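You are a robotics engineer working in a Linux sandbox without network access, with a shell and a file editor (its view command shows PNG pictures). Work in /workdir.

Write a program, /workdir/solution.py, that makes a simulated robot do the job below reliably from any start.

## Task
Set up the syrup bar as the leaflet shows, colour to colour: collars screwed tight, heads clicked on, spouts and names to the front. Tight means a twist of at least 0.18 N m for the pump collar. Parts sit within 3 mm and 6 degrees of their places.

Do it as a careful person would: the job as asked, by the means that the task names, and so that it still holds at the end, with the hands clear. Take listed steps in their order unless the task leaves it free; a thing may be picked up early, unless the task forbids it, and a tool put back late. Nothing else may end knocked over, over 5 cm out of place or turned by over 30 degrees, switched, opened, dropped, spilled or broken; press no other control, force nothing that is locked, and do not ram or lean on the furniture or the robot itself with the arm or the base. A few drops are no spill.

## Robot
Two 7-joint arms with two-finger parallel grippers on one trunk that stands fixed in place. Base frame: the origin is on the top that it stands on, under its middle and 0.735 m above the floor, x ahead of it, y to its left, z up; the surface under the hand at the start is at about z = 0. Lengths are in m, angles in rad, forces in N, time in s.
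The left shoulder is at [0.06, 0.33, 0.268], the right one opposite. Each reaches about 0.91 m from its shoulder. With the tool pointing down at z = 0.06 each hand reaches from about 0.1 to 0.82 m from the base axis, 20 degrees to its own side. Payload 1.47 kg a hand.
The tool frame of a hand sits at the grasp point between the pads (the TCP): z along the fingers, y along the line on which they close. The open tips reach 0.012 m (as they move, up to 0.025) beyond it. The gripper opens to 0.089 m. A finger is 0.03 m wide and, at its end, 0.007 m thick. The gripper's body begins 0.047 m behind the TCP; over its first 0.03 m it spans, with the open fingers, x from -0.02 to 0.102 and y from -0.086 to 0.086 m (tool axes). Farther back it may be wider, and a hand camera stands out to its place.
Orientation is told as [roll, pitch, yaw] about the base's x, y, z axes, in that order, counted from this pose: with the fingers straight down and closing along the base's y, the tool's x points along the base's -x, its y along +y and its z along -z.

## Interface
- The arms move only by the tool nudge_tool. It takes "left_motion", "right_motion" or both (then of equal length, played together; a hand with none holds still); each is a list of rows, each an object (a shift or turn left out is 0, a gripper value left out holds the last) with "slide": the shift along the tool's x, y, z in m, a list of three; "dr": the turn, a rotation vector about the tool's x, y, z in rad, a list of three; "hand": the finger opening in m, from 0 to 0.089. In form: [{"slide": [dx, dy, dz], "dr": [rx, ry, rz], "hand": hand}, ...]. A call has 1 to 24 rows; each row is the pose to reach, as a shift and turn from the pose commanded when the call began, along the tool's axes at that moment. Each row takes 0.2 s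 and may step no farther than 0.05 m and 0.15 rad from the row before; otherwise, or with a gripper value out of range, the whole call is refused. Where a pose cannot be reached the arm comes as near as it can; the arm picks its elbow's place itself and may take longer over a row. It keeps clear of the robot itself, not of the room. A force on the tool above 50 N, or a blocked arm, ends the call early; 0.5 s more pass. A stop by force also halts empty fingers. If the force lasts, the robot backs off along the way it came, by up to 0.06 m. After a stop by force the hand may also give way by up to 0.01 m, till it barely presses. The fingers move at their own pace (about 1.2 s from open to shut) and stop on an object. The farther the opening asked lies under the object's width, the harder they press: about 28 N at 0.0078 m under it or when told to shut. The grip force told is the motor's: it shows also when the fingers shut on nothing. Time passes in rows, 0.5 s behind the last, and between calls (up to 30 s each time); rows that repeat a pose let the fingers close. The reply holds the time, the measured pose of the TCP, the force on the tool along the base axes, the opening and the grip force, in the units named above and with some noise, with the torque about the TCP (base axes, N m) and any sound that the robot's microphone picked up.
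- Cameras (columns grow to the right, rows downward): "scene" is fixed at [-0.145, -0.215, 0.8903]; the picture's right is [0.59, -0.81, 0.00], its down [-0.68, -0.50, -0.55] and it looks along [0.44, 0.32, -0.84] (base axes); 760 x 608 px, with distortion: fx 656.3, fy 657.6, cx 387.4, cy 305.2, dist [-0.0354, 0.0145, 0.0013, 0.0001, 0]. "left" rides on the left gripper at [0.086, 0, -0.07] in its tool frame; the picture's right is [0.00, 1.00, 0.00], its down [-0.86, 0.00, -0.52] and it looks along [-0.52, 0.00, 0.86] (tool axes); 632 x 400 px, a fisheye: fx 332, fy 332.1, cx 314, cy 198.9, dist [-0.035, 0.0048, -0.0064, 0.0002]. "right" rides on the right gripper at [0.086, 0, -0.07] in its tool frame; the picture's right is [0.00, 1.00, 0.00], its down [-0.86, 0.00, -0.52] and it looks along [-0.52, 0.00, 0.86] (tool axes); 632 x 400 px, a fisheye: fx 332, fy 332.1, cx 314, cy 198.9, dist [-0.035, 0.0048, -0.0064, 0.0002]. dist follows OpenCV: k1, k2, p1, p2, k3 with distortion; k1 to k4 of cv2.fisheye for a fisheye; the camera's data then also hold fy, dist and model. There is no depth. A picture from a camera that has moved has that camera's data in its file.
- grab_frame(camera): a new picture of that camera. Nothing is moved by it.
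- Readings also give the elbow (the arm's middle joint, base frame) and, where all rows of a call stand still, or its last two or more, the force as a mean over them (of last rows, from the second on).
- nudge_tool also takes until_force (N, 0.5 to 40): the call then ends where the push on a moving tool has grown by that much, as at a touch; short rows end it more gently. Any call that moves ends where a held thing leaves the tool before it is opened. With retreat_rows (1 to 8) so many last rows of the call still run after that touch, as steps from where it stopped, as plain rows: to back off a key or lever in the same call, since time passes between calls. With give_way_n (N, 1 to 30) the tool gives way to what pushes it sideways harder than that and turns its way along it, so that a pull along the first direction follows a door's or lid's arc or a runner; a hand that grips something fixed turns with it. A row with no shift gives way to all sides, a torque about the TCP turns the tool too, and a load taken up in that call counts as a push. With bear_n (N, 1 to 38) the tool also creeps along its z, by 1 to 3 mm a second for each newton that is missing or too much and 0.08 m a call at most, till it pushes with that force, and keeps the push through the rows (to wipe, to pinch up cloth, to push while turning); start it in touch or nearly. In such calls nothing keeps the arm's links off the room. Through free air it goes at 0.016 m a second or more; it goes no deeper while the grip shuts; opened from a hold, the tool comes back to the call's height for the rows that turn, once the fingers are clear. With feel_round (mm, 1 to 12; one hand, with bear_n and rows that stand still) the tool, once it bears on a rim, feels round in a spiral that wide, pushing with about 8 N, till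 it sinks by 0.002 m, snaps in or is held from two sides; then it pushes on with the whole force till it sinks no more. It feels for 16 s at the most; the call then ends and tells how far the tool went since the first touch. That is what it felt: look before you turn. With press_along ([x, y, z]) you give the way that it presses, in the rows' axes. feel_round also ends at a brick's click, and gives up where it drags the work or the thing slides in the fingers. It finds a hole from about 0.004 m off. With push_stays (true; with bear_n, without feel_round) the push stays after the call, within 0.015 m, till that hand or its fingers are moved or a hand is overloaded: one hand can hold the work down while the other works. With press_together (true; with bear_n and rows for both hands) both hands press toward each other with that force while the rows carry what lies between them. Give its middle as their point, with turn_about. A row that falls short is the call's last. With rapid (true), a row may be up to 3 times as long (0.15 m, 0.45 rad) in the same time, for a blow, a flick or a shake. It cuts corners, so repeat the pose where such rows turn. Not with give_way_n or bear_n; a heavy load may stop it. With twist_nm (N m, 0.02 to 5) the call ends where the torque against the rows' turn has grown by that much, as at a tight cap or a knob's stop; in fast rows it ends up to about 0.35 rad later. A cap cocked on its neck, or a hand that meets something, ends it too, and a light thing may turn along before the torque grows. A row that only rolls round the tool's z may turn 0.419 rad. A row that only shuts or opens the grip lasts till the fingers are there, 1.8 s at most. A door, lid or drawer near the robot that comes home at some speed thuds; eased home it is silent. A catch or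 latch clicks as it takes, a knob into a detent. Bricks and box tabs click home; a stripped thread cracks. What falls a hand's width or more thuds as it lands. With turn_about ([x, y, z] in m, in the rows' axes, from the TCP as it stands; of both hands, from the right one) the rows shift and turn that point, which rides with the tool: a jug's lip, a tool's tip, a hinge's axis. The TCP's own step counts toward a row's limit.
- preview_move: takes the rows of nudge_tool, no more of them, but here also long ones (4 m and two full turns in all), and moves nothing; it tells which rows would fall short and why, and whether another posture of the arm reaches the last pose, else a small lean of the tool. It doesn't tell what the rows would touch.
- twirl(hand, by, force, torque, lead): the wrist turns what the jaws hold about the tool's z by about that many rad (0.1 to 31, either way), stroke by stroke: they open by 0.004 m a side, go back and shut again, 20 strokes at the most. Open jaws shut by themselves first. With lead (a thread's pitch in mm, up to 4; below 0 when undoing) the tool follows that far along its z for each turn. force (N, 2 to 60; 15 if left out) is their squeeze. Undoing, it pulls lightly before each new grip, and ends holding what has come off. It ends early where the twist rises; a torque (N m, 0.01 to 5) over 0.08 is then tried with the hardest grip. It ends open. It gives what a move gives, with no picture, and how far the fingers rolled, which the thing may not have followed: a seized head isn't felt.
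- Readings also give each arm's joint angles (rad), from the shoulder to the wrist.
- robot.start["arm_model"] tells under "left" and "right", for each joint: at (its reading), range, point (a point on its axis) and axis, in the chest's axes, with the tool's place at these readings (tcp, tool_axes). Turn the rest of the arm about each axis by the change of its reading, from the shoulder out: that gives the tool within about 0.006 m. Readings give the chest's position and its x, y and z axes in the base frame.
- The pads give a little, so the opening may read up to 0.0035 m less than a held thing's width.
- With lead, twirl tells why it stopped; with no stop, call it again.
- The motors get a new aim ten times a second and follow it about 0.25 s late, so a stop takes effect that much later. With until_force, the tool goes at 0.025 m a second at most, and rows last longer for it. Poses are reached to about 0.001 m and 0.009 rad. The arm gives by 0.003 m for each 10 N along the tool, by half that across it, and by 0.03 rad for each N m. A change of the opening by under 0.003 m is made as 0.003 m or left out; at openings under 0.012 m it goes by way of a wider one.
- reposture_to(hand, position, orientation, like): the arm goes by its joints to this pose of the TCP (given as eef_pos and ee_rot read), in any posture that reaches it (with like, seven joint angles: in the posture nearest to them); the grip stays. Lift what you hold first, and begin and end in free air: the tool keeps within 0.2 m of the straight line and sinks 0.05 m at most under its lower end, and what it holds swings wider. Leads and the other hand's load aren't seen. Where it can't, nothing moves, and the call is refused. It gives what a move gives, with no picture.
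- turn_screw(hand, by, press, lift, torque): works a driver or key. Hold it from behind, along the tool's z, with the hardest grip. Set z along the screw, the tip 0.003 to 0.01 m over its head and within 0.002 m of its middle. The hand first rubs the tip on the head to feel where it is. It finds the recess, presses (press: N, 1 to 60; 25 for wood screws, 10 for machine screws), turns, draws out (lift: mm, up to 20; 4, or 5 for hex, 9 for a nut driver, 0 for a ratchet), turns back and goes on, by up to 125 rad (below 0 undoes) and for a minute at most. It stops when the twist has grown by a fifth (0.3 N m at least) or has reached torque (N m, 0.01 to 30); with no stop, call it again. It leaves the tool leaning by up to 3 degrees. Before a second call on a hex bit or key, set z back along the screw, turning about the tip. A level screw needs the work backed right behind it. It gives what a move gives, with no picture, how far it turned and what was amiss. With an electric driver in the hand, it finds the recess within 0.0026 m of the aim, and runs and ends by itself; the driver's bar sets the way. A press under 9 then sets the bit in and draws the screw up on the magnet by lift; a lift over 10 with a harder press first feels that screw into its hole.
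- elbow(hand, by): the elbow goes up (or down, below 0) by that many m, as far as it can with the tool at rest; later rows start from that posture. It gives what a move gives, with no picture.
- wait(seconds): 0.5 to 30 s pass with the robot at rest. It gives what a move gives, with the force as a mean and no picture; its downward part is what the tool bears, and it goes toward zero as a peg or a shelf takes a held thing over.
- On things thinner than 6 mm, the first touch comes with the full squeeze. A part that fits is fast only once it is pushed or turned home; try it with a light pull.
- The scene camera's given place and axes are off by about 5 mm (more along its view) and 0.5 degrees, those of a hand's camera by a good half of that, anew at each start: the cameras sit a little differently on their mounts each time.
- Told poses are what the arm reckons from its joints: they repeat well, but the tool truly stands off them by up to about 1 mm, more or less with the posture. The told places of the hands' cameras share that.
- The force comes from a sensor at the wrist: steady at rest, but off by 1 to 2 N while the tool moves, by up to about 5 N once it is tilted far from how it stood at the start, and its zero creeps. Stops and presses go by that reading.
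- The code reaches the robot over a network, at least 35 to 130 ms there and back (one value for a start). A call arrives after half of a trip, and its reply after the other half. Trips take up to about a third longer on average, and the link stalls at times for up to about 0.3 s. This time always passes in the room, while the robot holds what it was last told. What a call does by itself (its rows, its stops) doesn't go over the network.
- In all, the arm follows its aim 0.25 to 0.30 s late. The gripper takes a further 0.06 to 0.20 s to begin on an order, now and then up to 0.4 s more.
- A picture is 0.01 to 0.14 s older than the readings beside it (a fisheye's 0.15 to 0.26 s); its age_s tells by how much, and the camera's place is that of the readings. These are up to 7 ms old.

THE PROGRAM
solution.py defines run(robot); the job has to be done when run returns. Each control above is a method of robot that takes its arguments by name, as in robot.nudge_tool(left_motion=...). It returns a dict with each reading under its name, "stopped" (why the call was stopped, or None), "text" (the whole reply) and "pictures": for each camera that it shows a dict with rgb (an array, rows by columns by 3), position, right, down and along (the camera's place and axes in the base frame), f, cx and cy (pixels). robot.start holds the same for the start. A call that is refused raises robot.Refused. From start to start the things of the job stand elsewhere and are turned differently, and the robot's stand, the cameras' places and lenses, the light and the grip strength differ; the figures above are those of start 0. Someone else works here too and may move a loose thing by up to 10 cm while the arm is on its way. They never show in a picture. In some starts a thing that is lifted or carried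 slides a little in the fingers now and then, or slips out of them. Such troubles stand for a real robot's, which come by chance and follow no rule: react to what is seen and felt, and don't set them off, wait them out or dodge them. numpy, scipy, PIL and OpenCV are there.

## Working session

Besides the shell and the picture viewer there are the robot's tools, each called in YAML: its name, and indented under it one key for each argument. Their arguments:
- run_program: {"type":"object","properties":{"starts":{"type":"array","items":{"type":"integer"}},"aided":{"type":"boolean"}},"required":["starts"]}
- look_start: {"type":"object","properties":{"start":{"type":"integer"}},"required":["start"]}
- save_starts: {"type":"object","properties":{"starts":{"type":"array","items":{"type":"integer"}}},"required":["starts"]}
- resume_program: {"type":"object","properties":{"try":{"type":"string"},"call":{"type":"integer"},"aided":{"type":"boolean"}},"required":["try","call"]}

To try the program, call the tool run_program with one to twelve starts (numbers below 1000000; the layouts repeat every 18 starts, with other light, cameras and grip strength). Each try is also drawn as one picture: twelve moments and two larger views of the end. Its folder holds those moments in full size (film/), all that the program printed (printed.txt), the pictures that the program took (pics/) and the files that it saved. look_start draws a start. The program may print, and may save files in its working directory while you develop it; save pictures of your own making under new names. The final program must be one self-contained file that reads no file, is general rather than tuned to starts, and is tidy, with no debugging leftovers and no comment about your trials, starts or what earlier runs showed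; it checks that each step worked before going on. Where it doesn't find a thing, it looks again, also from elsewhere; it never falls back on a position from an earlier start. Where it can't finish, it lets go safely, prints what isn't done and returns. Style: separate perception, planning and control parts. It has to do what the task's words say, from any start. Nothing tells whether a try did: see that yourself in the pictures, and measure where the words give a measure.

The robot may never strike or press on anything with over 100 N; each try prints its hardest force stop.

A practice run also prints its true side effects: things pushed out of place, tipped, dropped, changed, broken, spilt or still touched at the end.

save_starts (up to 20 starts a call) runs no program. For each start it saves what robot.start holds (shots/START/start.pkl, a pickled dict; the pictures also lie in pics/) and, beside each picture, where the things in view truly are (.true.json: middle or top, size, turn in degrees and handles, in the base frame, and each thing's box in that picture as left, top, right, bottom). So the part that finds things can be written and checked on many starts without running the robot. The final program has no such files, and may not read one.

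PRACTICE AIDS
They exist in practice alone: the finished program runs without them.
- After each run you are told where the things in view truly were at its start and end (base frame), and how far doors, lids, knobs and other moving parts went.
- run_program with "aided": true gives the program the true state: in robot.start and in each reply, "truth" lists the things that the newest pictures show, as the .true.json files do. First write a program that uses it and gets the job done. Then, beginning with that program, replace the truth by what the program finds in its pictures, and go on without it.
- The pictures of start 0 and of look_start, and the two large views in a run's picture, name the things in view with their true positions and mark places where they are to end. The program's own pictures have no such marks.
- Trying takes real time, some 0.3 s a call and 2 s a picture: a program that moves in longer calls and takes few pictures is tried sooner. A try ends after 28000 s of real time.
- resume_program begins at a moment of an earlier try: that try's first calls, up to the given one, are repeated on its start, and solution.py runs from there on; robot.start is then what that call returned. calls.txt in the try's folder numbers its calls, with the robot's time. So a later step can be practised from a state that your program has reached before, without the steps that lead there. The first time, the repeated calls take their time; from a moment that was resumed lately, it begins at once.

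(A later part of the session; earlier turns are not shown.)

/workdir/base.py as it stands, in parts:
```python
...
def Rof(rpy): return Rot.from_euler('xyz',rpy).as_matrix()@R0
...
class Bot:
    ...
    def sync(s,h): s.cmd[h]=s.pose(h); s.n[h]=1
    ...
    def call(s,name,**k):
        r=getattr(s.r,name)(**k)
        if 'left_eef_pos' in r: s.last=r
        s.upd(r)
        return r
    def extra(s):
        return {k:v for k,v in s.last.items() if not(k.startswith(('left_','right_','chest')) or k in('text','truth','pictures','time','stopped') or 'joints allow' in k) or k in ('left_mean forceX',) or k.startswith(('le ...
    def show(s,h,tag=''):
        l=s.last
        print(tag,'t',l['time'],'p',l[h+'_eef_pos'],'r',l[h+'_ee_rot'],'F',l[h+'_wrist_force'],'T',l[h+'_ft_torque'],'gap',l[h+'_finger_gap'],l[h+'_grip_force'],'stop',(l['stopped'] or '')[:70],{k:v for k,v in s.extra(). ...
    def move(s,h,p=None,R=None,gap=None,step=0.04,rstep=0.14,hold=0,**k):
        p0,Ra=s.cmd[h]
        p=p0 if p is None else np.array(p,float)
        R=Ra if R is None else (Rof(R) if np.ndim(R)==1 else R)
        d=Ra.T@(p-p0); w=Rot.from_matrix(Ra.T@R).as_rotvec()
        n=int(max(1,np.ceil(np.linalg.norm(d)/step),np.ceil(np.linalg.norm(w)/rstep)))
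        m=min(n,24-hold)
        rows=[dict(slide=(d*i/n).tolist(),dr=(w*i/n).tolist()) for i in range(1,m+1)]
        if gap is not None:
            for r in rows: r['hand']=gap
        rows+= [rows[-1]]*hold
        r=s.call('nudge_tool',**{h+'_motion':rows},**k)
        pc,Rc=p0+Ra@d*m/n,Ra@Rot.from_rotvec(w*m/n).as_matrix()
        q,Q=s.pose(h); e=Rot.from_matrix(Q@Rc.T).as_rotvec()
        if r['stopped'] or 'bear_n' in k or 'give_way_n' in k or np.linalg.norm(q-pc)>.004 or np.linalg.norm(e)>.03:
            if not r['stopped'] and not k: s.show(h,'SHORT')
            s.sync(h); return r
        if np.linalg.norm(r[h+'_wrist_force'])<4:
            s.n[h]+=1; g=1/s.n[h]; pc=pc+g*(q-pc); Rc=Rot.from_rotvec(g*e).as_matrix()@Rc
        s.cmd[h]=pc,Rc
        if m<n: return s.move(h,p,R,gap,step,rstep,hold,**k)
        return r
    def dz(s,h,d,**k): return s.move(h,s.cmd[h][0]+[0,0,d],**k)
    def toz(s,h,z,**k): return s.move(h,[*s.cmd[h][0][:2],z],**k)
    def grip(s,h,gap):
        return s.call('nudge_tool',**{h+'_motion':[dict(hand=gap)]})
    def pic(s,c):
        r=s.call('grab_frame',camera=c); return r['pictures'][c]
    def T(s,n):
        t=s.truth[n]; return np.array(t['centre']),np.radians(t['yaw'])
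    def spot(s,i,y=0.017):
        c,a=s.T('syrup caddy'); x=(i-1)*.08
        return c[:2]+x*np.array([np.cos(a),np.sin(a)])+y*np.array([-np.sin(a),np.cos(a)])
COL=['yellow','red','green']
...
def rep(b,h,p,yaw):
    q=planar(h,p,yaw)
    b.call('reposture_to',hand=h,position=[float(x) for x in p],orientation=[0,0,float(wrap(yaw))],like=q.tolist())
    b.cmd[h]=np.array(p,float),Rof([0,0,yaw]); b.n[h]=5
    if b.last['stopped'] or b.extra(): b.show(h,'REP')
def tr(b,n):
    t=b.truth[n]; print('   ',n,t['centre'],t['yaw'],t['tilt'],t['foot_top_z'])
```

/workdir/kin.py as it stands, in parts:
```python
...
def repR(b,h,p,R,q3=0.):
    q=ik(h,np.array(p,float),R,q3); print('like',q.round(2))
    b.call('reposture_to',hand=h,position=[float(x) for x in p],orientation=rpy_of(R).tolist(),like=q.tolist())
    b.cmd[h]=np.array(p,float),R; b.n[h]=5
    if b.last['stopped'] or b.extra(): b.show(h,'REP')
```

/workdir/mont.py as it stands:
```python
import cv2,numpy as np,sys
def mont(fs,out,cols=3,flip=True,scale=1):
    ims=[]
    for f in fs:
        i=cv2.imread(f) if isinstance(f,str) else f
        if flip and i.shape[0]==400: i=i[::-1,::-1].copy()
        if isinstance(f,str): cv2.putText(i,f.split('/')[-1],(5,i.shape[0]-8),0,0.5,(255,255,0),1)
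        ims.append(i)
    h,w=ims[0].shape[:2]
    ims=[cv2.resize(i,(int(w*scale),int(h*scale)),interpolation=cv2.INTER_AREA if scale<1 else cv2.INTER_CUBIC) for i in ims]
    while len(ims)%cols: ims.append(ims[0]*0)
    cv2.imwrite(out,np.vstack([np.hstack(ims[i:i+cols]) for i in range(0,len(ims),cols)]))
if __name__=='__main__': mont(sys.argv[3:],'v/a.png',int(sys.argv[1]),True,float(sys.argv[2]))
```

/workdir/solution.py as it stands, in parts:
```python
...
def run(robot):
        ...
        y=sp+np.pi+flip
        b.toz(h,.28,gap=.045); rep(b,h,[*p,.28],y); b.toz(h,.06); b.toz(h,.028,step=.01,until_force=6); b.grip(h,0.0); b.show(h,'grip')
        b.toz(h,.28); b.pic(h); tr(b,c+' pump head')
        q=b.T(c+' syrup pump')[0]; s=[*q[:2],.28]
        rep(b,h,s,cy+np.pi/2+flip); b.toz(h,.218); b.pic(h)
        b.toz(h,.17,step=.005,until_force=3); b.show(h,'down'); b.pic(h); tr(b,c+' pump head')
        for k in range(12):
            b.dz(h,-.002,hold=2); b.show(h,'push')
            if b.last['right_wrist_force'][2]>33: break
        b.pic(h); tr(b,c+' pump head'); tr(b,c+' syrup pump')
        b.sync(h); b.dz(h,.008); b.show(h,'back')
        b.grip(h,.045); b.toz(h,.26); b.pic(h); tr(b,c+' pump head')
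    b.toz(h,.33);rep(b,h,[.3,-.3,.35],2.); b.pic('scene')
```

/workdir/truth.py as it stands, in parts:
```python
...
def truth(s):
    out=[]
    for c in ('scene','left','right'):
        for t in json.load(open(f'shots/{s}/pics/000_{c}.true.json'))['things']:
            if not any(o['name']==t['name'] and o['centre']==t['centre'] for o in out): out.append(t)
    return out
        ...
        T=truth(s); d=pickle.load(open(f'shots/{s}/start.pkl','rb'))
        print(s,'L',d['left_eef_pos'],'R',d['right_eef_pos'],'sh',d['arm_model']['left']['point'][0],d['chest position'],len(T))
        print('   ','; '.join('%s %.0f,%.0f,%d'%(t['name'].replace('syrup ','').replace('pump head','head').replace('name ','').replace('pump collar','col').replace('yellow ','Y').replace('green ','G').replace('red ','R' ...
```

resume_program:
  try: "008_start16"
  call: 155
  aided: true

```text
start 16: the program ran to its end; ended at 540 s after 111 calls; force stops 0; side effects: none; picture: runs/009_start16/film.png
truly, at the start (base frame, m): syrup caddy middle [0.347, 0.163, 0.02], turned -88.0 degrees; yellow syrup bottle middle [0.318, 0.468, 0.061], turned -37.0 degrees; yellow syrup pump middle [0.429, 0.349, 0.088], turned -120.0 degrees; yellow name card middle [0.428, -0.124, 0.028], turned -103.0 degrees; red syrup bottle middle [0.233, 0.477, 0.061], turned -43.0 degrees; red syrup pump middle [0.491, 0.456, 0.088], turned -120.0 degrees; red name card middle [0.41, -0.202, 0.028], turned -103.0 degrees; green syrup bottle middle [0.205, 0.201, 0.061], turned -159.0 degrees; green syrup pump middle [0.46, 0.402, 0.088], turned -120.0 degrees; green name card middle [0.445, -0.046, 0.028], turned -103.0 degrees; pump collar middle [0.163, 0.014, 0.009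], turned -69.0 degrees; yellow pump head middle [0.293, -0.159, 0.012], turned -75.0 degrees; pump collar middle [0.17, -0.052, 0.009], turned -10.0 degrees; red pump head middle [0.331, -0.031, 0.012], turned -115.0 degrees; pump collar middle [0.214, -0.192, 0.009], turned -121.0 degrees; green pump head middle [0.235, -0.073, 0.012], turned -119.0 degrees
truly, at the end (base frame, m): syrup caddy middle [0.347, 0.163, 0.02], turned -88.0 degrees; yellow syrup bottle middle [0.363, 0.244, 0.075], turned -177.0 degrees; yellow syrup pump middle [0.363, 0.245, 0.104], turned 92.0 degrees; yellow name card middle [0.428, -0.124, 0.028], turned -103.0 degrees; red syrup bottle middle [0.366, 0.165, 0.075], turned -178.0 degrees; red syrup pump middle [0.366, 0.165, 0.104], turned 90.0 degrees; red name card middle [0.41, -0.202, 0.028], turned -103.0 degrees; green syrup bottle middle [0.368, 0.085, 0.075], turned -179.0 degrees; green syrup pump middle [0.368, 0.084, 0.104], turned 90.0 degrees; green name card middle [0.445, -0.046, 0.028], turned -103.0 degrees; pump collar middle [0.363, 0.244, 0.132], turned -88.0 degrees; yellow pump head middle [0.347, 0.244, 0.184], turned -88.0 degrees; pump collar middle [0.366, 0.165, 0.132], turned -31.0 degrees; red pump head middle [0.351, 0.165, 0.186], turned -88.0 degrees; pump collar middle [0.368, 0.085, 0.132], turned -120.0 degrees; green pump head middle [0.353, 0.084, 0.186], turned -89.0 degrees
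4.0] T [0.06, 0.1, 0.01] gap 0.0255 28.6 stop  {}
push t 521.0 p [0.3675, 0.0851, 0.2056] r [-0.003, 0.002, -3.107] F [-0.8, -1.7, 7.1] T [0.03, 0.09, 0.02] gap 0.0255 27.8 stop  {}
SHORT t 522.2 p [0.3678, 0.0849, 0.2054] r [-0.005, 0.003, -3.107] F [-1.5, -2.1, 9.6] T [0.02, 0.1, 0.01] gap 0.0255 28.5 stop  {}
push t 522.2 p [0.3678, 0.0849, 0.2054] r [-0.005, 0.003, -3.107] F [-1.5, -2.1, 9.6] T [0.02, 0.1, 0.01] gap 0.0255 28.5 stop  {}
push t 523.3 p [0.3675, 0.0849, 0.2041] r [-0.007, 0.006, -3.107] F [-1.4, -1.8, 10.6] T [-0.02, 0.08, 0.01] gap 0.0255 27.2 stop  {}
push t 524.5 p [0.3673, 0.0854, 0.2018] r [-0.005, 0.004, -3.106] F [-1.1, -1.5, 9.5] T [-0.04, 0.08, 0.04] gap 0.0255 27.6 stop  {}
push t 525.7 p [0.3678, 0.0857, 0.2018] r [-0.007, 0.005, -3.105] F [-2.1, -2.1, 13.0] T [-0.05, 0.1, 0.04] gap 0.0255 28.2 stop  {}
SHORT t 526.9 p [0.3678, 0.0856, 0.2015] r [-0.009, 0.005, -3.107] F [-2.2, -2.3, 15.3] T [-0.07, 0.1, 0.03] gap 0.0255 27.8 stop  {}
push t 526.9 p [0.3678, 0.0856, 0.2015] r [-0.009, 0.005, -3.107] F [-2.2, -2.3, 15.3] T [-0.07, 0.1, 0.03] gap 0.0255 27.8 stop  {}
push t 528.0 p [0.3679, 0.0861, 0.2011] r [-0.009, 0.007, -3.107] F [-2.5, -2.7, 17.1] T [-0.05, 0.11, 0.03] gap 0.0255 27.6 stop  {}
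push t 529.2 p [0.3681, 0.0869, 0.2009] r [-0.012, 0.009, -3.105] F [-2.9, -2.8, 19.4] T [-0.07, 0.11, 0.03] gap 0.0255 27.6 stop  {}
SHORT t 530.4 p [0.369, 0.0875, 0.2002] r [-0.014, 0.011, -3.107] F [-1.6, -2.8, 21.1] T [-0.07, 0.12, 0.03] gap 0.0255 28.3 stop  {}
push t 530.4 p [0.369, 0.0875, 0.2002] r [-0.014, 0.011, -3.107] F [-1.6, -2.8, 21.1] T [-0.07, 0.12, 0.03] gap 0.0255 28.3 stop  {}
push t 531.5 p [0.3702, 0.0871, 0.1997] r [-0.016, 0.012, -3.107] F [-1.1, -3.2, 22.8] T [-0.08, 0.1, 0.04] gap 0.0255 27.7 stop  {}
push t 532.7 p [0.3703, 0.087, 0.1996] r [-0.017, 0.016, -3.107] F [-1.7, -3.7, 25.8] T [-0.09, 0.08, 0.05] gap 0.0255 27.9 stop  {}
    green pump head [0.354, 0.087, 0.187] -88.0 9 [0.17, 0.203]
    green syrup pump [0.368, 0.086, 0.104] 90.0 1 [0.028, 0.181]
SHORT t 533.6 p [0.3698, 0.0857, 0.1991] r [-0.012, 0.012, -3.11] F [1.8, -1.8, 13.8] T [0.03, 0.03, 0.02] gap 0.0255 28.1 stop  {}
back t 533.6 p [0.3698, 0.0857, 0.1991] r [-0.012, 0.012, -3.11] F [1.8, -1.8, 13.8] T [0.03, 0.03, 0.02] gap 0.0255 28.1 stop  {}
SHORT t 536.1 p [0.3677, 0.0839, 0.2507] r [-0.002, -0.002, -3.11] F [0.6, -0.2, 0.8] T [0.01, 0.11, 0.01] gap 0.0452 0.1 stop  {}
    green pump head [0.353, 0.084, 0.186] -89.0 9 [0.17, 0.203]
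```

```bash
cd /workdir; cat runs/009*/printed.txt | cut -c1-260 | head -n 48; tail -1 runs/009*/calls.txt; python3 mont.py 5 0.6 $(ls runs/009*/pics/*right.png | tail -n 15)
```

```text
twirl t 353.1 p [0.3644, 0.1639, 0.1509] r [0.0, 0.011, -2.555] F [0.0, -0.2, 0.1] T [0.02, 0.01, 0.01] gap 0.0553 0.1 stop the twist at the wrist rose to the torque asked for {'fingers rolled': 10.524, 'strokes': 6}
[1.094, 0.433, -0.089, 1.696, 0.038, 1.005, 0.407]
[([0.363, 0.244, 0.132], -88.0), ([0.365, 0.164, 0.132], -30.0), ([0.368, 0.083, 0.138], -109.0)]
twirl t 421.1 p [0.3675, 0.0838, 0.1495] r [0.01, -0.007, -1.52] F [0.3, -0.1, 0.1] T [0.0, 0.04, 0.01] gap 0.0548 0.2 stop the twist at the wrist rose to the torque asked for {'fingers rolled': 12.689, 'strokes': 7}
[0.564, 0.255, 0.398, 1.979, -0.138, 0.93, -0.588]
g t 423.5 p [0.3675, 0.0838, 0.1495] r [0.01, -0.007, -1.52] F [0.1, -0.2, 0.2] T [0.01, 0.03, 0.0] gap 0.0367 27.9 stop  {}
turn t 424.9 p [0.3674, 0.0841, 0.1496] r [0.011, -0.005, -1.539] F [0.4, -0.4, 0.2] T [-0.02, 0.03, 0.01] gap 0.0367 28.1 stop  {}
turn t 426.2 p [0.3674, 0.0841, 0.1495] r [0.011, -0.007, -1.562] F [0.4, -0.2, 0.2] T [0.0, 0.07, 0.03] gap 0.0367 27.2 stop  {}
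turn t 427.6 p [0.3671, 0.084, 0.1495] r [0.009, -0.007, -1.582] F [-0.4, -0.7, 0.5] T [-0.01, 0.11, 0.06] gap 0.0367 27.7 stop  {}
turn t 429.0 p [0.3671, 0.084, 0.1496] r [0.009, -0.009, -1.587] F [0.2, -0.7, 0.2] T [0.02, 0.06, 0.4] gap 0.0367 27.6 stop  {}
turn t 430.4 p [0.367, 0.0839, 0.1495] r [0.009, -0.009, -1.604] F [0.2, -0.9, 0.4] T [0.0, 0.07, 0.49] gap 0.0367 27.7 stop  {}
[([0.363, 0.244, 0.132], -88.0), ([0.365, 0.164, 0.132], -30.0), ([0.367, 0.084, 0.132], -122.0)]
grip t 440.8 p [0.3084, -0.1549, 0.0283] r [0.0, 0.002, -2.878] F [0.5, -0.4, 0.4] T [0.04, 0.09, 0.02] gap 0.0255 28.0 stop  {}
    yellow pump head [0.293, -0.159, 0.265] -75.0 0 [0.253, 0.277]
down t 448.1 p [0.3625, 0.2445, 0.2057] r [0.0, -0.002, -3.105] F [0.8, -0.1, 0.7] T [0.0, 0.07, 0.01] gap 0.0255 27.4 stop stopped in row 5 (right hand): the force on the tool changed by as muc {}
    yellow pump head [0.346, 0.244, 0.189] -88.0 0 [0.177, 0.202]
push t 449.3 p [0.3625, 0.2446, 0.2057] r [-0.002, -0.002, -3.105] F [0.5, -0.6, 3.4] T [0.0, 0.06, 0.01] gap 0.0255 28.1 stop  {}
push t 450.4 p [0.3623, 0.2444, 0.2054] r [-0.003, 0.0, -3.105] F [1.1, -0.1, 5.5] T [0.03, 0.06, 0.01] gap 0.0255 27.2 stop  {}
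SHORT t 451.6 p [0.3625, 0.2448, 0.2049] r [-0.003, 0.0, -3.105] F [0.8, -1.2, 7.1] T [0.02, 0.07, 0.01] gap 0.0255 28.1 stop  {}
push t 451.6 p [0.3625, 0.2448, 0.2049] r [-0.003, 0.0, -3.105] F [0.8, -1.2, 7.1] T [0.02, 0.07, 0.01] gap 0.0255 28.1 stop  {}
push t 452.8 p [0.3626, 0.2448, 0.2044] r [-0.005, 0.002, -3.105] F [0.8, -1.3, 8.8] T [0.01, 0.09, 0.01] gap 0.0255 27.8 stop  {}
push t 454.0 p [0.3626, 0.2443, 0.2021] r [-0.005, 0.002, -3.105] F [0.8, -1.2, 8.3] T [-0.03, 0.1, 0.02] gap 0.0255 28.0 stop  {}
push t 455.1 p [0.3627, 0.2447, 0.2021] r [-0.007, 0.002, -3.105] F [0.5, -1.9, 10.6] T [-0.02, 0.12, 0.02] gap 0.0255 27.8 stop  {}
SHORT t 456.3 p [0.3628, 0.2456, 0.2018] r [-0.009, 0.003, -3.105] F [0.1, -2.1, 13.0] T [-0.04, 0.11, 0.02] gap 0.0255 27.7 stop  {}
push t 456.3 p [0.3628, 0.2456, 0.2018] r [-0.009, 0.003, -3.105] F [0.1, -2.1, 13.0] T [-0.04, 0.11, 0.02] gap 0.0255 27.7 stop  {}
push t 457.5 p [0.363, 0.2453, 0.2014] r [-0.011, 0.004, -3.105] F [-0.1, -2.5, 14.7] T [-0.02, 0.11, 0.02] gap 0.0255 27.7 stop  {}
push t 458.7 p [0.3629, 0.2454, 0.201] r [-0.012, 0.004, -3.105] F [-0.5, -3.1, 16.5] T [-0.03, 0.14, 0.01] gap 0.0255 28.1 stop  {}
SHORT t 459.8 p [0.3629, 0.2457, 0.2009] r [-0.014, 0.005, -3.105] F [-0.9, -3.5, 18.7] T [-0.06, 0.15, 0.01] gap 0.0255 27.7 stop  {}
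push t 459.8 p [0.3629, 0.2457, 0.2009] r [-0.014, 0.005, -3.105] F [-0.9, -3.5, 18.7] T [-0.06, 0.15, 0.01] gap 0.0255 27.7 stop  {}
push t 461.0 p [0.363, 0.2465, 0.2008] r [-0.016, 0.005, -3.105] F [-1.2, -3.8, 20.7] T [-0.04, 0.15, 0.0] gap 0.0255 27.4 stop  {}
push t 462.2 p [0.363, 0.2466, 0.2005] r [-0.017, 0.007, -3.105] F [-1.4, -3.9, 23.1] T [-0.02, 0.13, 0.01] gap 0.0255 28.2 stop  {}
    yellow pump head [0.347, 0.246, 0.184] -88.0 1 [0.172, 0.196]
    yellow syrup pump [0.363, 0.246, 0.104] 93.0 1 [0.028, 0.18]
SHORT t 463.0 p [0.363, 0.2461, 0.2004] r [-0.011, 0.003, -3.105] F [0.3, -1.9, 13.0] T [0.04, 0.12, 0.01] gap 0.0255 27.9 stop  {}
back t 463.0 p [0.363, 0.2461, 0.2004] r [-0.011, 0.003, -3.105] F [0.3, -1.9, 13.0] T [0.04, 0.12, 0.01] gap 0.0255 27.9 stop  {}
SHORT t 465.8 p [0.3622, 0.2448, 0.248] r [0.003, 0.0, -3.105] F [0.4, -0.1, -0.1] T [0.01, 0.07, 0.01] gap 0.0452 0.0 stop  {}
    yellow pump head [0.347, 0.244, 0.184] -88.0 1 [0.172, 0.196]
grip t 475.9 p [0.3453, -0.0377, 0.0287] r [0.002, 0.0, -0.44] F [0.3, 0.0, 0.7] T [-0.01, 0.06, 0.02] gap 0.0255 27.8 stop  {}
    red pump head [0.332, -0.031, 0.263] -115.0 0 [0.251, 0.275]
down t 483.6 p [0.3651, 0.1646, 0.2063] r [-0.002, 0.0, 0.036] F [0.2, 0.1, 0.9] T [0.02, 0.08, 0.02] gap 0.0255 28.3 stop stopped in row 4 (right hand): the force on the tool changed by as muc {}
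    red pump head [0.35, 0.164, 0.19] -88.0 0 [0.178, 0.202]
push t 484.9 p [0.3655, 0.1649, 0.2064] r [0.0, -0.002, 0.036] F [0.0, -0.9, 3.9] T [-0.01, 0.11, 0.01] gap 0.0255 27.9 stop  {}
push t 486.1 p [0.3651, 0.1649, 0.2062] r [0.002, -0.004, 0.037] F [-0.2, -0.8, 6.0] T [-0.02, 0.09, 0.01] gap 0.0255 28.2 stop  {}
SHORT t 487.2 p [0.3656, 0.1654, 0.2059] r [0.002, -0.004, 0.037] F [-0.7, -1.6, 8.6] T [-0.03, 0.13, 0.02] gap 0.0255 28.2 stop  {}
push t 487.2 p [0.3656, 0.1654, 0.2059] r [0.002, -0.004, 0.037] F [-0.7, -1.6, 8.6] T [-0.03, 0.13, 0.02] gap 0.0255 28.2 stop  {}
push t 488.4 p [0.3655, 0.165, 0.205] r [0.004, -0.004, 0.037] F [-0.8, -0.8, 9.1] T [-0.02, 0.12, 0.01] gap 0.0255 27.9 stop  {}
push t 489.6 p [0.366, 0.1652, 0.2047] r [0.005, -0.005, 0.037] F [-1.0, -1.5, 11.4] T [-0.03, 0.14, 0.01] gap 0.0255 27.6 stop  {}
push t 490.7 p [0.3662, 0.1654, 0.2021] r [0.004, -0.005, 0.037] F [-0.9, -1.5, 10.6] T [-0.05, 0.13, 0.0] gap 0.0255 28.2 stop  {}
266 539.8 s grab_frame
```

```bash
cd /workdir; grep -v SHORT runs/009*/printed.txt | cut -c1-200 | sed -n '42,62p'; python3 mont.py 5 0.6 $(ls runs/009*/pics/*right.png | tail -n 15)
```

```text
push t 490.7 p [0.3662, 0.1654, 0.2021] r [0.004, -0.005, 0.037] F [-0.9, -1.5, 10.6] T [-0.05, 0.13, 0.0] gap 0.0255 28.2 stop  {}
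push t 491.9 p [0.3659, 0.1656, 0.202] r [0.005, -0.005, 0.037] F [-1.3, -2.2, 13.1] T [-0.1, 0.18, 0.0] gap 0.0255 27.8 stop  {}
push t 493.1 p [0.366, 0.1664, 0.2019] r [0.007, -0.007, 0.036] F [-1.5, -3.1, 16.7] T [-0.1, 0.18, 0.0] gap 0.0255 28.1 stop  {}
push t 494.2 p [0.3659, 0.1669, 0.2019] r [0.009, -0.009, 0.036] F [-1.8, -3.1, 18.0] T [-0.09, 0.19, 0.0] gap 0.0255 27.9 stop  {}
push t 495.4 p [0.3666, 0.167, 0.2018] r [0.012, -0.009, 0.037] F [-2.4, -3.2, 20.2] T [-0.1, 0.15, 0.0] gap 0.0255 28.0 stop  {}
push t 496.6 p [0.3668, 0.1677, 0.2013] r [0.014, -0.01, 0.037] F [-2.4, -3.5, 22.4] T [-0.1, 0.15, 0.01] gap 0.0255 27.4 stop  {}
push t 497.8 p [0.3679, 0.167, 0.2001] r [0.016, -0.012, 0.037] F [-0.8, -3.0, 22.9] T [-0.06, 0.16, 0.02] gap 0.0255 27.4 stop  {}
    red pump head [0.351, 0.167, 0.186] -88.0 8 [0.17, 0.202]
    red syrup pump [0.366, 0.166, 0.104] 90.0 1 [0.028, 0.18]
back t 498.6 p [0.3674, 0.1655, 0.1998] r [0.007, -0.009, 0.036] F [1.3, -1.3, 12.3] T [-0.02, 0.1, 0.04] gap 0.0255 27.5 stop  {}
    red pump head [0.351, 0.165, 0.186] -88.0 8 [0.17, 0.202]
grip t 512.5 p [0.2486, -0.0808, 0.0279] r [-0.002, 0.004, 2.637] F [0.6, -0.4, 0.5] T [0.04, 0.1, 0.01] gap 0.0255 28.0 stop  {}
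    green pump head [0.236, -0.073, 0.264] -119.0 0 [0.252, 0.276]
down t 518.6 p [0.3669, 0.0845, 0.2057] r [0.0, 0.0, -3.107] F [0.1, -0.7, 1.1] T [0.04, 0.07, 0.01] gap 0.0255 27.7 stop stopped in row 5 (right hand): the force on the tool changed by as muc {}
    green pump head [0.352, 0.084, 0.19] -88.0 0 [0.178, 0.202]
push t 519.8 p [0.367, 0.0843, 0.2057] r [-0.002, 0.002, -3.107] F [-0.1, -0.8, 4.0] T [0.06, 0.1, 0.01] gap 0.0255 28.6 stop  {}
push t 521.0 p [0.3675, 0.0851, 0.2056] r [-0.003, 0.002, -3.107] F [-0.8, -1.7, 7.1] T [0.03, 0.09, 0.02] gap 0.0255 27.8 stop  {}
push t 522.2 p [0.3678, 0.0849, 0.2054] r [-0.005, 0.003, -3.107] F [-1.5, -2.1, 9.6] T [0.02, 0.1, 0.01] gap 0.0255 28.5 stop  {}
push t 523.3 p [0.3675, 0.0849, 0.2041] r [-0.007, 0.006, -3.107] F [-1.4, -1.8, 10.6] T [-0.02, 0.08, 0.01] gap 0.0255 27.2 stop  {}
push t 524.5 p [0.3673, 0.0854, 0.2018] r [-0.005, 0.004, -3.106] F [-1.1, -1.5, 9.5] T [-0.04, 0.08, 0.04] gap 0.0255 27.6 stop  {}
push t 525.7 p [0.3678, 0.0857, 0.2018] r [-0.007, 0.005, -3.105] F [-2.1, -2.1, 13.0] T [-0.05, 0.1, 0.04] gap 0.0255 28.2 stop  {}
```

View /workdir/v/a.png

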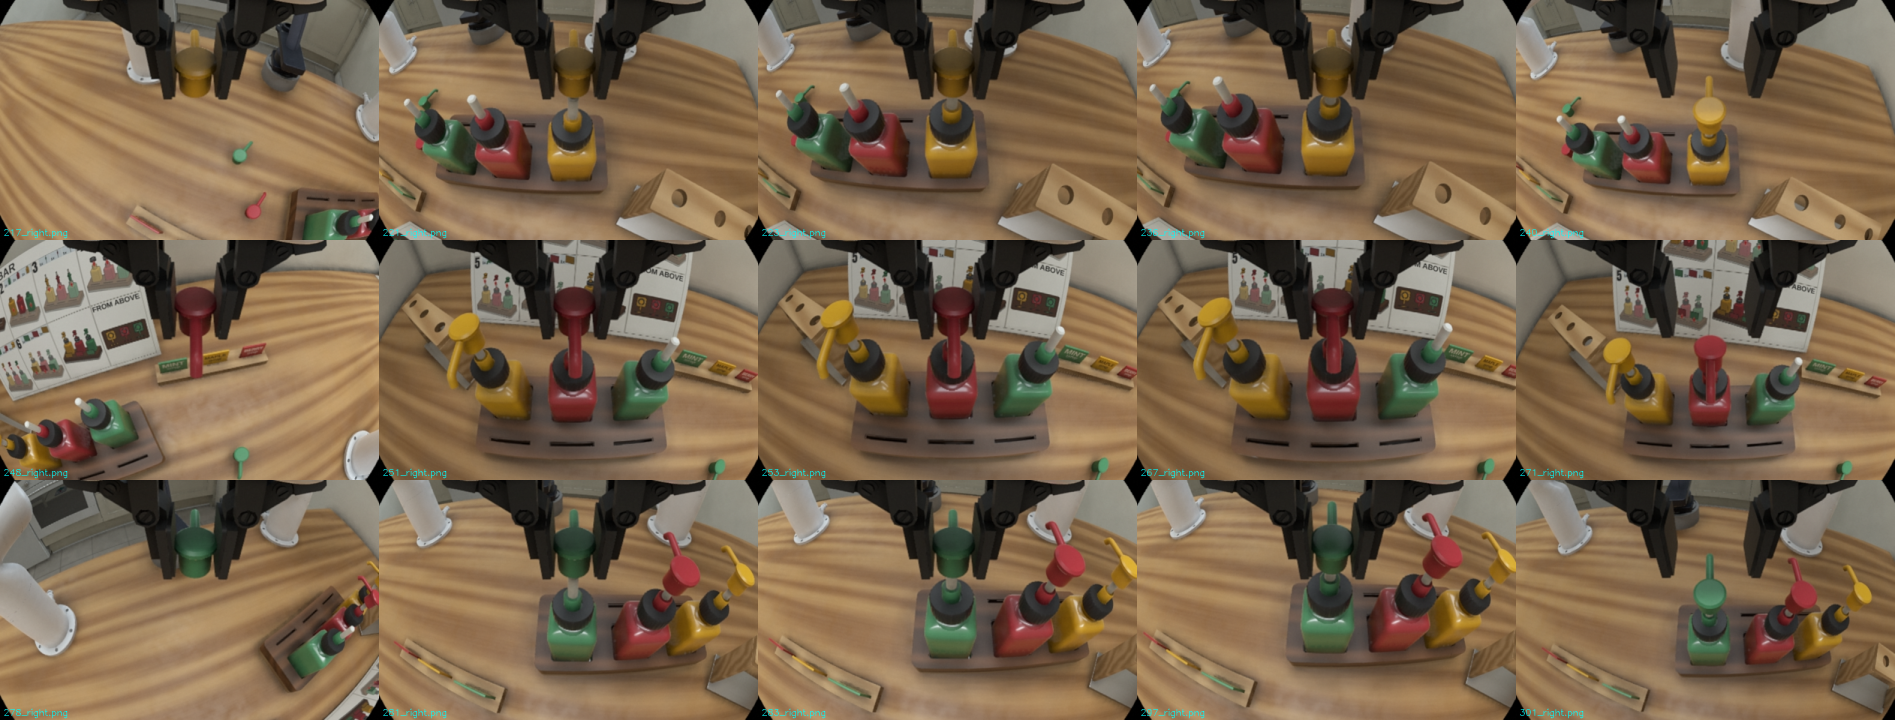

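```bash
cd /workdir; cat > t8.py <<'E'
def txt(r): return [l for l in r['text'].split('\n') if not l.startswith(('left_','right_','chest','time')) and 'joints allow' not in l]
def run(robot):
    b=Bot(robot); h='right'; b.pic('scene')
    cy=b.T('syrup caddy')[1]
    for i,c in enumerate(COL):
        q=b.T(c+' syrup pump')[0]; s=[*q[:2],.27]
        b.toz(h,.28,gap=0); rep(b,h,s,cy-np.pi/2); b.toz(h,.235)
        b.toz(h,.2,step=.005,until_force=3); b.show(h,'touch')
        if i==0:
            for k in range(14):
                r=b.call('nudge_tool',right_motion=[dict(slide=[0,0,.003])]*3); print(r['right_eef_pos'],r['right_wrist_force'],txt(r))
                if r['right_wrist_force'][2]>42: break
        else:
            for f in (15,25,32,38):
                r=b.call('nudge_tool',right_motion=[dict(slide=[0,0,0])]*8,bear_n=f); print(f,r['time'],r['right_eef_pos'],r['right_wrist_force'],txt(r))
        b.pic(h); tr(b,c+' pump head'); tr(b,c+' syrup pump')
        r=b.call('nudge_tool',right_motion=[dict(slide=[0,0,-.01*k]) for k in range(1,9)]); b.sync(h); b.show(h,'up')
        b.pic(h); tr(b,c+' pump head'); tr(b,c+' syrup pump')
    b.toz(h,.33);rep(b,h,[.3,-.3,.35],2.); b.pic('scene')
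E
cat base.py kin.py t8.py > solution.py
```

```text
(no output)
```

resume_program:
  try: "009_start16"
  call: 266
  aided: true

```text
start 16: the program ran to its end; ended at 601 s after 47 calls; force stops 1, the hardest at 50 N; side effects: none; picture: runs/010_start16/film.png
truly, at the start (base frame, m): syrup caddy middle [0.347, 0.163, 0.02], turned -88.0 degrees; yellow syrup bottle middle [0.318, 0.468, 0.061], turned -37.0 degrees; yellow syrup pump middle [0.429, 0.349, 0.088], turned -120.0 degrees; yellow name card middle [0.428, -0.124, 0.028], turned -103.0 degrees; red syrup bottle middle [0.233, 0.477, 0.061], turned -43.0 degrees; red syrup pump middle [0.491, 0.456, 0.088], turned -120.0 degrees; red name card middle [0.41, -0.202, 0.028], turned -103.0 degrees; green syrup bottle middle [0.205, 0.201, 0.061], turned -159.0 degrees; green syrup pump middle [0.46, 0.402, 0.088], turned -120.0 degrees; green name card middle [0.445, -0.046, 0.028], turned -103.0 degrees; pump collar middle [0.163, 0.014, 0.009], turned -69.0 degrees; yellow pump head middle [0.293, -0.159, 0.012], turned -75.0 degrees; pump collar middle [0.17, -0.052, 0.009], turned -10.0 degrees; red pump head middle [0.331, -0.031, 0.012], turned -115.0 degrees; pump collar middle [0.214, -0.192, 0.009], turned -121.0 degrees; green pump head middle [0.235, -0.073, 0.012], turned -119.0 degrees
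truly, at the end (base frame, m): syrup caddy middle [0.347, 0.163, 0.02], turned -88.0 degrees; yellow syrup bottle middle [0.363, 0.245, 0.075], turned -178.0 degrees; yellow syrup pump middle [0.363, 0.245, 0.104], turned 91.0 degrees; yellow name card middle [0.428, -0.124, 0.028], turned -103.0 degrees; red syrup bottle middle [0.365, 0.165, 0.075], turned -178.0 degrees; red syrup pump middle [0.365, 0.165, 0.104], turned 90.0 degrees; red name card middle [0.41, -0.202, 0.028], turned -103.0 degrees; green syrup bottle middle [0.367, 0.085, 0.075], turned -178.0 degrees; green syrup pump middle [0.367, 0.084, 0.104], turned 91.0 degrees; green name card middle [0.445, -0.046, 0.028], turned -103.0 degrees; pump collar middle [0.363, 0.245, 0.132], turned -89.0 degrees; yellow pump head middle [0.347, 0.245, 0.18], turned -88.0 degrees; pump collar middle [0.365, 0.165, 0.132], turned -31.0 degrees; red pump head middle [0.349, 0.165, 0.179], turned -88.0 degrees; pump collar middle [0.367, 0.085, 0.132], turned -119.0 degrees; green pump head middle [0.351, 0.084, 0.18], turned -89.0 degrees

[0.3643, 0.25, 0.2158] [-5.4, -7.1, 44.0] []
    yellow pump head [0.348, 0.249, 0.18] -88.0 5 [0.167, 0.193]
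    yellow syrup pump [0.363, 0.247, 0.104] 91.0 1 [0.028, 0.181]
up t 566.7 p [0.3634, 0.2448, 0.2581] r [0.002, -0.002, -3.107] F [0.5, 0.1, 0.9] T [-0.02, 0.08, 0.01] gap 0.0 22.9 stop  {}
    yellow pump head [0.347, 0.245, 0.179] -88.0 1 [0.167, 0.192]
    yellow syrup pump [0.363, 0.245, 0.104] 91.0 0 [0.028, 0.18]
touch t 572.3 p [0.3658, 0.1653, 0.2219] r [0.002, -0.002, -3.107] F [0.1, -0.5, 1.8] T [0.01, 0.09, 0.02] gap 0.0 21.6 stop stopped in row 4 (right hand): the force on the tool changed by as muc {}
15 574.4 [0.3661, 0.167, 0.2218] [-2.2, -2.7, 14.7] []
25 576.6 [0.3669, 0.1685, 0.2209] [-3.7, -3.9, 24.9] []
32 578.8 [0.3671, 0.169, 0.221] [-3.8, -4.6, 31.1] []
38 580.9 [0.368, 0.1705, 0.2169] [-5.2, -6.2, 37.5] ['heard: snap']
    red pump head [0.355, 0.17, 0.181] -88.0 5 [0.168, 0.194]
    red syrup pump [0.368, 0.168, 0.105] 90.0 3 [0.028, 0.182]
up t 583.2 p [0.3659, 0.1648, 0.2688] r [0.002, 0.0, -3.107] F [0.4, -0.2, 1.1] T [0.03, 0.08, 0.0] gap 0.0 23.2 stop  {}
    red pump head [0.349, 0.165, 0.179] -88.0 2 [0.166, 0.192]
    red syrup pump [0.365, 0.165, 0.104] 90.0 0 [0.028, 0.18]
touch t 587.7 p [0.3675, 0.0841, 0.222] r [0.002, -0.002, -3.107] F [0.7, -0.5, 2.0] T [0.02, 0.09, 0.01] gap 0.0 22.5 stop stopped in row 5 (right hand): the force on the tool changed by as muc {}
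15 589.9 [0.3685, 0.0861, 0.2217] [-2.3, -2.6, 14.7] []
25 592.0 [0.3694, 0.0869, 0.2204] [-3.3, -3.6, 25.8] []
32 593.3 [0.3696, 0.087, 0.2167] [1.0, -0.8, 2.3] ['heard: snap', 'stops so far: 1, the hardest at 50 N', 'stopped in row 4 (right hand): the force on the tool passed its limit at 50 N (the readings are from after the stop); the commanded pose is now the measured one']
38 595.5 [0.3733, 0.0913, 0.2161] [-3.1, -5.9, 37.8] ['stops so far: 1, the hardest at 50 N']
    green pump head [0.352, 0.089, 0.18] -89.0 7 [0.166, 0.193]
    green syrup pump [0.367, 0.087, 0.104] 91.0 1 [0.028, 0.181]
up t 597.7 p [0.369, 0.0861, 0.2699] r [-0.009, 0.007, -3.107] F [0.2, -0.3, 1.0] T [0.02, 0.04, 0.01] gap 0.0 23.1 stop  {'stops so far': '1, the hardest at 50 N'}
    green pump head [0.351, 0.084, 0.18] -89.0 3 [0.167, 0.192]
    green syrup pump [0.367, 0.084, 0.104] 91.0 0 [0.028, 0.18]
REP t 600.6 p [0.2993, -0.3006, 0.3501] r [-0.002, 0.001, 2.002] F [0.7, -0.2, 1.7] T [0.02, 0.11, 0.0] gap 0.0 23.0 stop  {'stops so far': '1, the hardest at 50 N'}
```

```bash
cd /workdir; cat runs/010*/printed.txt | cut -c1-260 | head -n 22; tail -1 runs/010*/calls.txt
```

```text
touch t 547.9 p [0.364, 0.2448, 0.2208] r [0.002, 0.0, -3.107] F [0.4, -0.3, 2.1] T [-0.01, 0.07, 0.01] gap 0.0 22.7 stop stopped in row 5 (right hand): the force on the tool changed by as muc {}
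[0.364, 0.2451, 0.2207] [0.0, -0.9, 5.3] []
[0.364, 0.2451, 0.2206] [-0.2, -1.0, 8.6] []
[0.3641, 0.2453, 0.2206] [-0.6, -1.4, 12.1] []
[0.3638, 0.2458, 0.2205] [-1.3, -2.4, 15.6] []
[0.3641, 0.2466, 0.2205] [-1.8, -3.3, 19.2] []
[0.3639, 0.2472, 0.2202] [-1.3, -2.5, 22.0] []
[0.3641, 0.2477, 0.2201] [-2.0, -3.0, 24.5] []
[0.3641, 0.2471, 0.2159] [-2.3, -4.6, 24.0] ['heard: snap']
[0.3643, 0.2476, 0.2159] [-3.2, -5.0, 27.3] []
[0.364, 0.2476, 0.216] [-2.9, -5.3, 30.7] []
[0.3641, 0.248, 0.216] [-4.0, -5.8, 34.3] []
[0.3645, 0.249, 0.216] [-4.6, -6.4, 37.6] []
[0.3643, 0.2495, 0.2157] [-4.6, -6.6, 40.5] []
[0.3643, 0.25, 0.2158] [-5.4, -7.1, 44.0] []
    yellow pump head [0.348, 0.249, 0.18] -88.0 5 [0.167, 0.193]
    yellow syrup pump [0.363, 0.247, 0.104] 91.0 1 [0.028, 0.181]
up t 566.7 p [0.3634, 0.2448, 0.2581] r [0.002, -0.002, -3.107] F [0.5, 0.1, 0.9] T [-0.02, 0.08, 0.01] gap 0.0 22.9 stop  {}
    yellow pump head [0.347, 0.245, 0.179] -88.0 1 [0.167, 0.192]
    yellow syrup pump [0.363, 0.245, 0.104] 91.0 0 [0.028, 0.18]
touch t 572.3 p [0.3658, 0.1653, 0.2219] r [0.002, -0.002, -3.107] F [0.1, -0.5, 1.8] T [0.01, 0.09, 0.02] gap 0.0 21.6 stop stopped in row 4 (right hand): the force on the tool changed by as muc {}
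15 574.4 [0.3661, 0.167, 0.2218] [-2.2, -2.7, 14.7] []
313 600.6 s grab_frame
```

```bash
cd /workdir; cat > t9.py <<'E'
def txt(r): return [l for l in r['text'].split('\n') if not l.startswith(('left_','right_','chest','time','stops so')) and 'joints allow' not in l]
def run(robot):
    b=Bot(robot); h='right'; b.pic('scene')
    cy=b.T('syrup caddy')[1]
    for i,c in enumerate(COL):
        p,a=b.T(c+' name card'); R=Rof([0,-.45,a+np.pi/2]); g=np.array([*p[:2],.042])-R[:,2]*.0145
        b.toz(h,.28,gap=.066); repR(b,h,[*g[:2],.26],R); b.toz(h,g[2]+.04); b.pic(h); b.toz(h,g[2],step=.01,until_force=5); b.show(h,'at'); b.grip(h,[0,.049,.0505][i]); b.show(h,'grip')
        b.toz(h,.28); b.show(h,'up'); b.pic(h); print(b.truth[c+' name card'])
        R=Rof([0,-.45,cy+np.pi/2]); g=np.array([*b.spot(i,-.038),.04+.037])-R[:,2]*.0145
        repR(b,h,[*g[:2],.28],R); b.toz(h,g[2]+.006); b.show(h,'hover'); b.pic(h); b.pic('scene'); tr(b,c+' name card')
        b.toz(h,g[2]-.035,step=.005,until_force=3); b.show(h,'down'); print(g); b.pic(h); tr(b,c+' name card')
        b.grip(h,.066); b.dz(h,.04); b.pic(h); tr(b,c+' name card')
    b.toz(h,.33);rep(b,h,[.3,-.3,.35],2.); b.pic('scene')
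E
cat base.py kin.py t9.py > solution.py
```

```text
(no output)
```

resume_program:
  try: "010_start16"
  call: 313
  aided: true

```text
start 16: the program ran to its end; ended at 667 s after 55 calls; force stops 1, the hardest at 50 N; side effects: none; picture: runs/011_start16/film.png
truly, at the start (base frame, m): syrup caddy middle [0.347, 0.163, 0.02], turned -88.0 degrees; yellow syrup bottle middle [0.318, 0.468, 0.061], turned -37.0 degrees; yellow syrup pump middle [0.429, 0.349, 0.088], turned -120.0 degrees; yellow name card middle [0.428, -0.124, 0.028], turned -103.0 degrees; red syrup bottle middle [0.233, 0.477, 0.061], turned -43.0 degrees; red syrup pump middle [0.491, 0.456, 0.088], turned -120.0 degrees; red name card middle [0.41, -0.202, 0.028], turned -103.0 degrees; green syrup bottle middle [0.205, 0.201, 0.061], turned -159.0 degrees; green syrup pump middle [0.46, 0.402, 0.088], turned -120.0 degrees; green name card middle [0.445, -0.046, 0.028], turned -103.0 degrees; pump collar middle [0.163, 0.014, 0.009], turned -69.0 degrees; yellow pump head middle [0.293, -0.159, 0.012], turned -75.0 degrees; pump collar middle [0.17, -0.052, 0.009], turned -10.0 degrees; red pump head middle [0.331, -0.031, 0.012], turned -115.0 degrees; pump collar middle [0.214, -0.192, 0.009], turned -121.0 degrees; green pump head middle [0.235, -0.073, 0.012], turned -119.0 degrees
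truly, at the end (base frame, m): syrup caddy middle [0.347, 0.163, 0.02], turned -88.0 degrees; yellow syrup bottle middle [0.363, 0.245, 0.075], turned -178.0 degrees; yellow syrup pump middle [0.363, 0.245, 0.104], turned 91.0 degrees; yellow name card middle [0.306, 0.242, 0.047], turned -88.0 degrees; red syrup bottle middle [0.365, 0.165, 0.075], turned -178.0 degrees; red syrup pump middle [0.365, 0.165, 0.104], turned 90.0 degrees; red name card middle [0.309, 0.161, 0.047], turned -88.0 degrees; green syrup bottle middle [0.367, 0.085, 0.075], turned -178.0 degrees; green syrup pump middle [0.367, 0.084, 0.104], turned 91.0 degrees; green name card middle [0.312, 0.082, 0.047], turned -88.0 degrees; pump collar middle [0.363, 0.245, 0.132], turned -89.0 degrees; yellow pump head middle [0.347, 0.245, 0.18], turned -88.0 degrees; pump collar middle [0.365, 0.165, 0.132], turned -31.0 degrees; red pump head middle [0.349, 0.165, 0.179], turned -88.0 degrees; pump collar middle [0.367, 0.085, 0.132], turned -119.0 degrees; green pump head middle [0.351, 0.084, 0.18], turned -89.0 degrees
r t 638.6 p [0.3023, 0.1619, 0.0965] r [0.0, -0.452, 0.033] F [0.7, -0.2, 1.4] T [0.01, 0.2, 0.03] gap 0.052 18.0 stop  {'stops so far': '1, the hardest at 50 N'}
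    red name card [0.309, 0.162, 0.069] -88.0 0 [0.046, 0.092]
down t 640.6 p [0.3028, 0.1612, 0.0743] r [0.0, -0.45, 0.033] F [0.7, -0.4, 1.7] T [0.05, 0.22, 0.04] gap 0.052 18.3 stop stopped in row 7 (right hand): the force on the tool changed by as muc {'stops so far': '1, the hardest at 50 N'}
[0.30271999 0.16145371 0.09005648]
    red name card [0.309, 0.161, 0.047] -88.0 0 [0.024, 0.07]
    red name card [0.309, 0.161, 0.047] -88.0 0 [0.024, 0.07]
like [ 0.79 -0.17  0.    2.23 -0.49  0.9  -1.85]
REP t 646.5 p [0.4393, -0.0441, 0.2605] r [0.0, -0.452, -0.223] F [1.0, -0.5, 1.1] T [0.08, 0.21, 0.04] gap 0.066 0.0 stop  {'stops so far': '1, the hardest at 50 N'}
at t 651.1 p [0.439, -0.044, 0.0552] r [0.0, -0.452, -0.223] F [0.8, -0.3, 1.2] T [0.05, 0.2, 0.02] gap 0.066 0.0 stop  {'stops so far': '1, the hardest at 50 N'}
grip t 652.4 p [0.4387, -0.0443, 0.0553] r [0.002, -0.452, -0.223] F [0.9, -0.3, 1.4] T [0.06, 0.22, 0.03] gap 0.052 18.1 stop  {'stops so far': '1, the hardest at 50 N'}
up t 654.2 p [0.4382, -0.0444, 0.2801] r [0.0, -0.45, -0.223] F [0.9, -0.6, 1.0] T [0.09, 0.21, 0.05] gap 0.052 18.2 stop  {'stops so far': '1, the hardest at 50 N'}
{'name': 'green name card', 'centre': [0.445, -0.046, 0.253], 'size': [0.052, 0.003, 0.046], 'yaw': -103.0, 'tilt': 0, 'foot_top_z': [0.23, 0.276]}
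like [ 1.2  -0.14  0.    2.13 -0.49  1.02 -1.74]
REP t 655.7 p [0.3053, 0.0815, 0.28] r [-0.002, -0.45, 0.038] F [1.0, -0.3, 1.0] T [0.03, 0.22, 0.04] gap 0.052 18.2 stop  {'stops so far': '1, the hardest at 50 N'}
hover t 657.2 p [0.3054, 0.0815, 0.0956] r [-0.002, -0.45, 0.038] F [0.9, -0.4, 1.6] T [0.04, 0.25, 0.04] gap 0.052 18.4 stop  {'stops so far': '1, the hardest at 50 N'}
    green name card [0.312, 0.081, 0.069] -88.0 0 [0.046, 0.092]
down t 658.7 p [0.306, 0.0818, 0.088] r [-0.002, -0.45, 0.037] F [0.7, -0.6, 1.2] T [0.07, 0.21, 0.06] gap 0.052 18.1 stop stopped in row 4 (right hand): the force on the tool changed by as muc {'stops so far': '1, the hardest at 50 N'}
[0.30551195 0.08150244 0.09005648]
    green name card [0.313, 0.082, 0.061] -88.0 1 [0.038, 0.084]
    green name card [0.312, 0.082, 0.047] -88.0 2 [0.024, 0.07]
REP t 666.9 p [0.3001, -0.2995, 0.35] r [0.001, -0.002, 2.0] F [0.5, -0.4, 1.4] T [0.06, 0.08, 0.01] gap 0.066 0.1 stop  {'stops so far': '1, the hardest at 50 N'}
```

```bash
cd /workdir; cat runs/011*/printed.txt | cut -c1-200 | head -n 26; tail -1 runs/011*/calls.txt;  python3 mont.py 5 0.6 $(ls runs/011*/pics/*right.png | tail -n 15)
```

```text
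like [ 0.67 -0.4   0.    2.45 -0.47  0.85 -1.98]
REP t 606.1 p [0.4225, -0.122, 0.2605] r [0.0, -0.447, -0.227] F [1.1, -0.1, 1.2] T [0.02, 0.2, 0.01] gap 0.066 0.1 stop  {'stops so far': '1, the hardest at 50 N'}
at t 609.9 p [0.4221, -0.1221, 0.0542] r [0.0, -0.447, -0.229] F [0.9, -0.4, 1.1] T [0.06, 0.2, 0.03] gap 0.066 0.2 stop  {'stops so far': '1, the hardest at 50 N'}
grip t 611.8 p [0.4221, -0.122, 0.0545] r [0.0, -0.447, -0.229] F [0.8, -0.4, 1.4] T [0.05, 0.2, 0.02] gap 0.052 27.5 stop  {'stops so far': '1, the hardest at 50 N'}
up t 613.5 p [0.4209, -0.1228, 0.2796] r [0.0, -0.445, -0.229] F [0.9, -0.4, 1.0] T [0.07, 0.2, 0.03] gap 0.052 27.6 stop  {'stops so far': '1, the hardest at 50 N'}
{'name': 'yellow name card', 'centre': [0.427, -0.124, 0.253], 'size': [0.052, 0.003, 0.046], 'yaw': -103.0, 'tilt': 0, 'foot_top_z': [0.23, 0.276]}
like [ 1.32  0.38  0.    1.48 -0.47  1.19 -1.7 ]
REP t 616.2 p [0.301, 0.2408, 0.2802] r [0.0, -0.454, 0.035] F [0.5, -0.3, 1.0] T [0.02, 0.16, 0.03] gap 0.052 27.3 stop  {'stops so far': '1, the hardest at 50 N'}
hover t 618.6 p [0.2999, 0.2416, 0.0963] r [0.0, -0.448, 0.033] F [1.1, -0.3, 1.0] T [0.03, 0.23, 0.04] gap 0.052 27.7 stop  {'stops so far': '1, the hardest at 50 N'}
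    yellow name card [0.306, 0.242, 0.07] -88.0 0 [0.047, 0.093]
down t 620.8 p [0.3004, 0.2418, 0.0735] r [-0.002, -0.448, 0.035] F [0.6, -0.6, 1.6] T [0.06, 0.19, 0.06] gap 0.052 27.5 stop stopped in row 7 (right hand): the force on the tool changed by as muc {'s
[0.29992803 0.24140497 0.09005648]
    yellow name card [0.306, 0.242, 0.047] -88.0 0 [0.024, 0.07]
    yellow name card [0.306, 0.242, 0.047] -88.0 0 [0.024, 0.07]
like [ 0.5  -0.63  0.    2.63 -0.4   0.84 -2.19]
REP t 626.6 p [0.4036, -0.2014, 0.2597] r [-0.002, -0.452, -0.225] F [0.8, -0.3, 1.2] T [0.06, 0.2, 0.03] gap 0.066 0.0 stop  {'stops so far': '1, the hardest at 50 N'}
at t 630.5 p [0.4036, -0.2007, 0.0556] r [-0.002, -0.452, -0.225] F [1.1, -0.4, 1.4] T [0.06, 0.24, 0.03] gap 0.066 0.0 stop  {'stops so far': '1, the hardest at 50 N'}
grip t 631.8 p [0.4036, -0.2007, 0.0556] r [-0.002, -0.452, -0.225] F [1.0, -0.3, 1.7] T [0.05, 0.23, 0.02] gap 0.052 18.2 stop  {'stops so far': '1, the hardest at 50 N'}
up t 633.7 p [0.4032, -0.2011, 0.2805] r [-0.002, -0.45, -0.225] F [0.8, -0.2, 1.2] T [0.04, 0.2, 0.02] gap 0.052 18.0 stop  {'stops so far': '1, the hardest at 50 N'}
{'name': 'red name card', 'centre': [0.41, -0.202, 0.253], 'size': [0.052, 0.003, 0.046], 'yaw': -103.0, 'tilt': 0, 'foot_top_z': [0.23, 0.276]}
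like [ 1.27  0.11  0.    1.84 -0.48  1.08 -1.7 ]
REP t 636.2 p [0.3034, 0.1601, 0.2802] r [0.0, -0.45, 0.033] F [1.0, -0.4, 1.1] T [0.04, 0.22, 0.04] gap 0.052 17.9 stop  {'stops so far': '1, the hardest at 50 N'}
hover t 638.6 p [0.3023, 0.1619, 0.0965] r [0.0, -0.452, 0.033] F [0.7, -0.2, 1.4] T [0.01, 0.2, 0.03] gap 0.052 18.0 stop  {'stops so far': '1, the hardest at 50 N'}
    red name card [0.309, 0.162, 0.069] -88.0 0 [0.046, 0.092]
down t 640.6 p [0.3028, 0.1612, 0.0743] r [0.0, -0.45, 0.033] F [0.7, -0.4, 1.7] T [0.05, 0.22, 0.04] gap 0.052 18.3 stop stopped in row 7 (right hand): the force on the tool changed by as muc {'stops
[0.30271999 0.16145371 0.09005648]
368 667.0 s grab_frame
```

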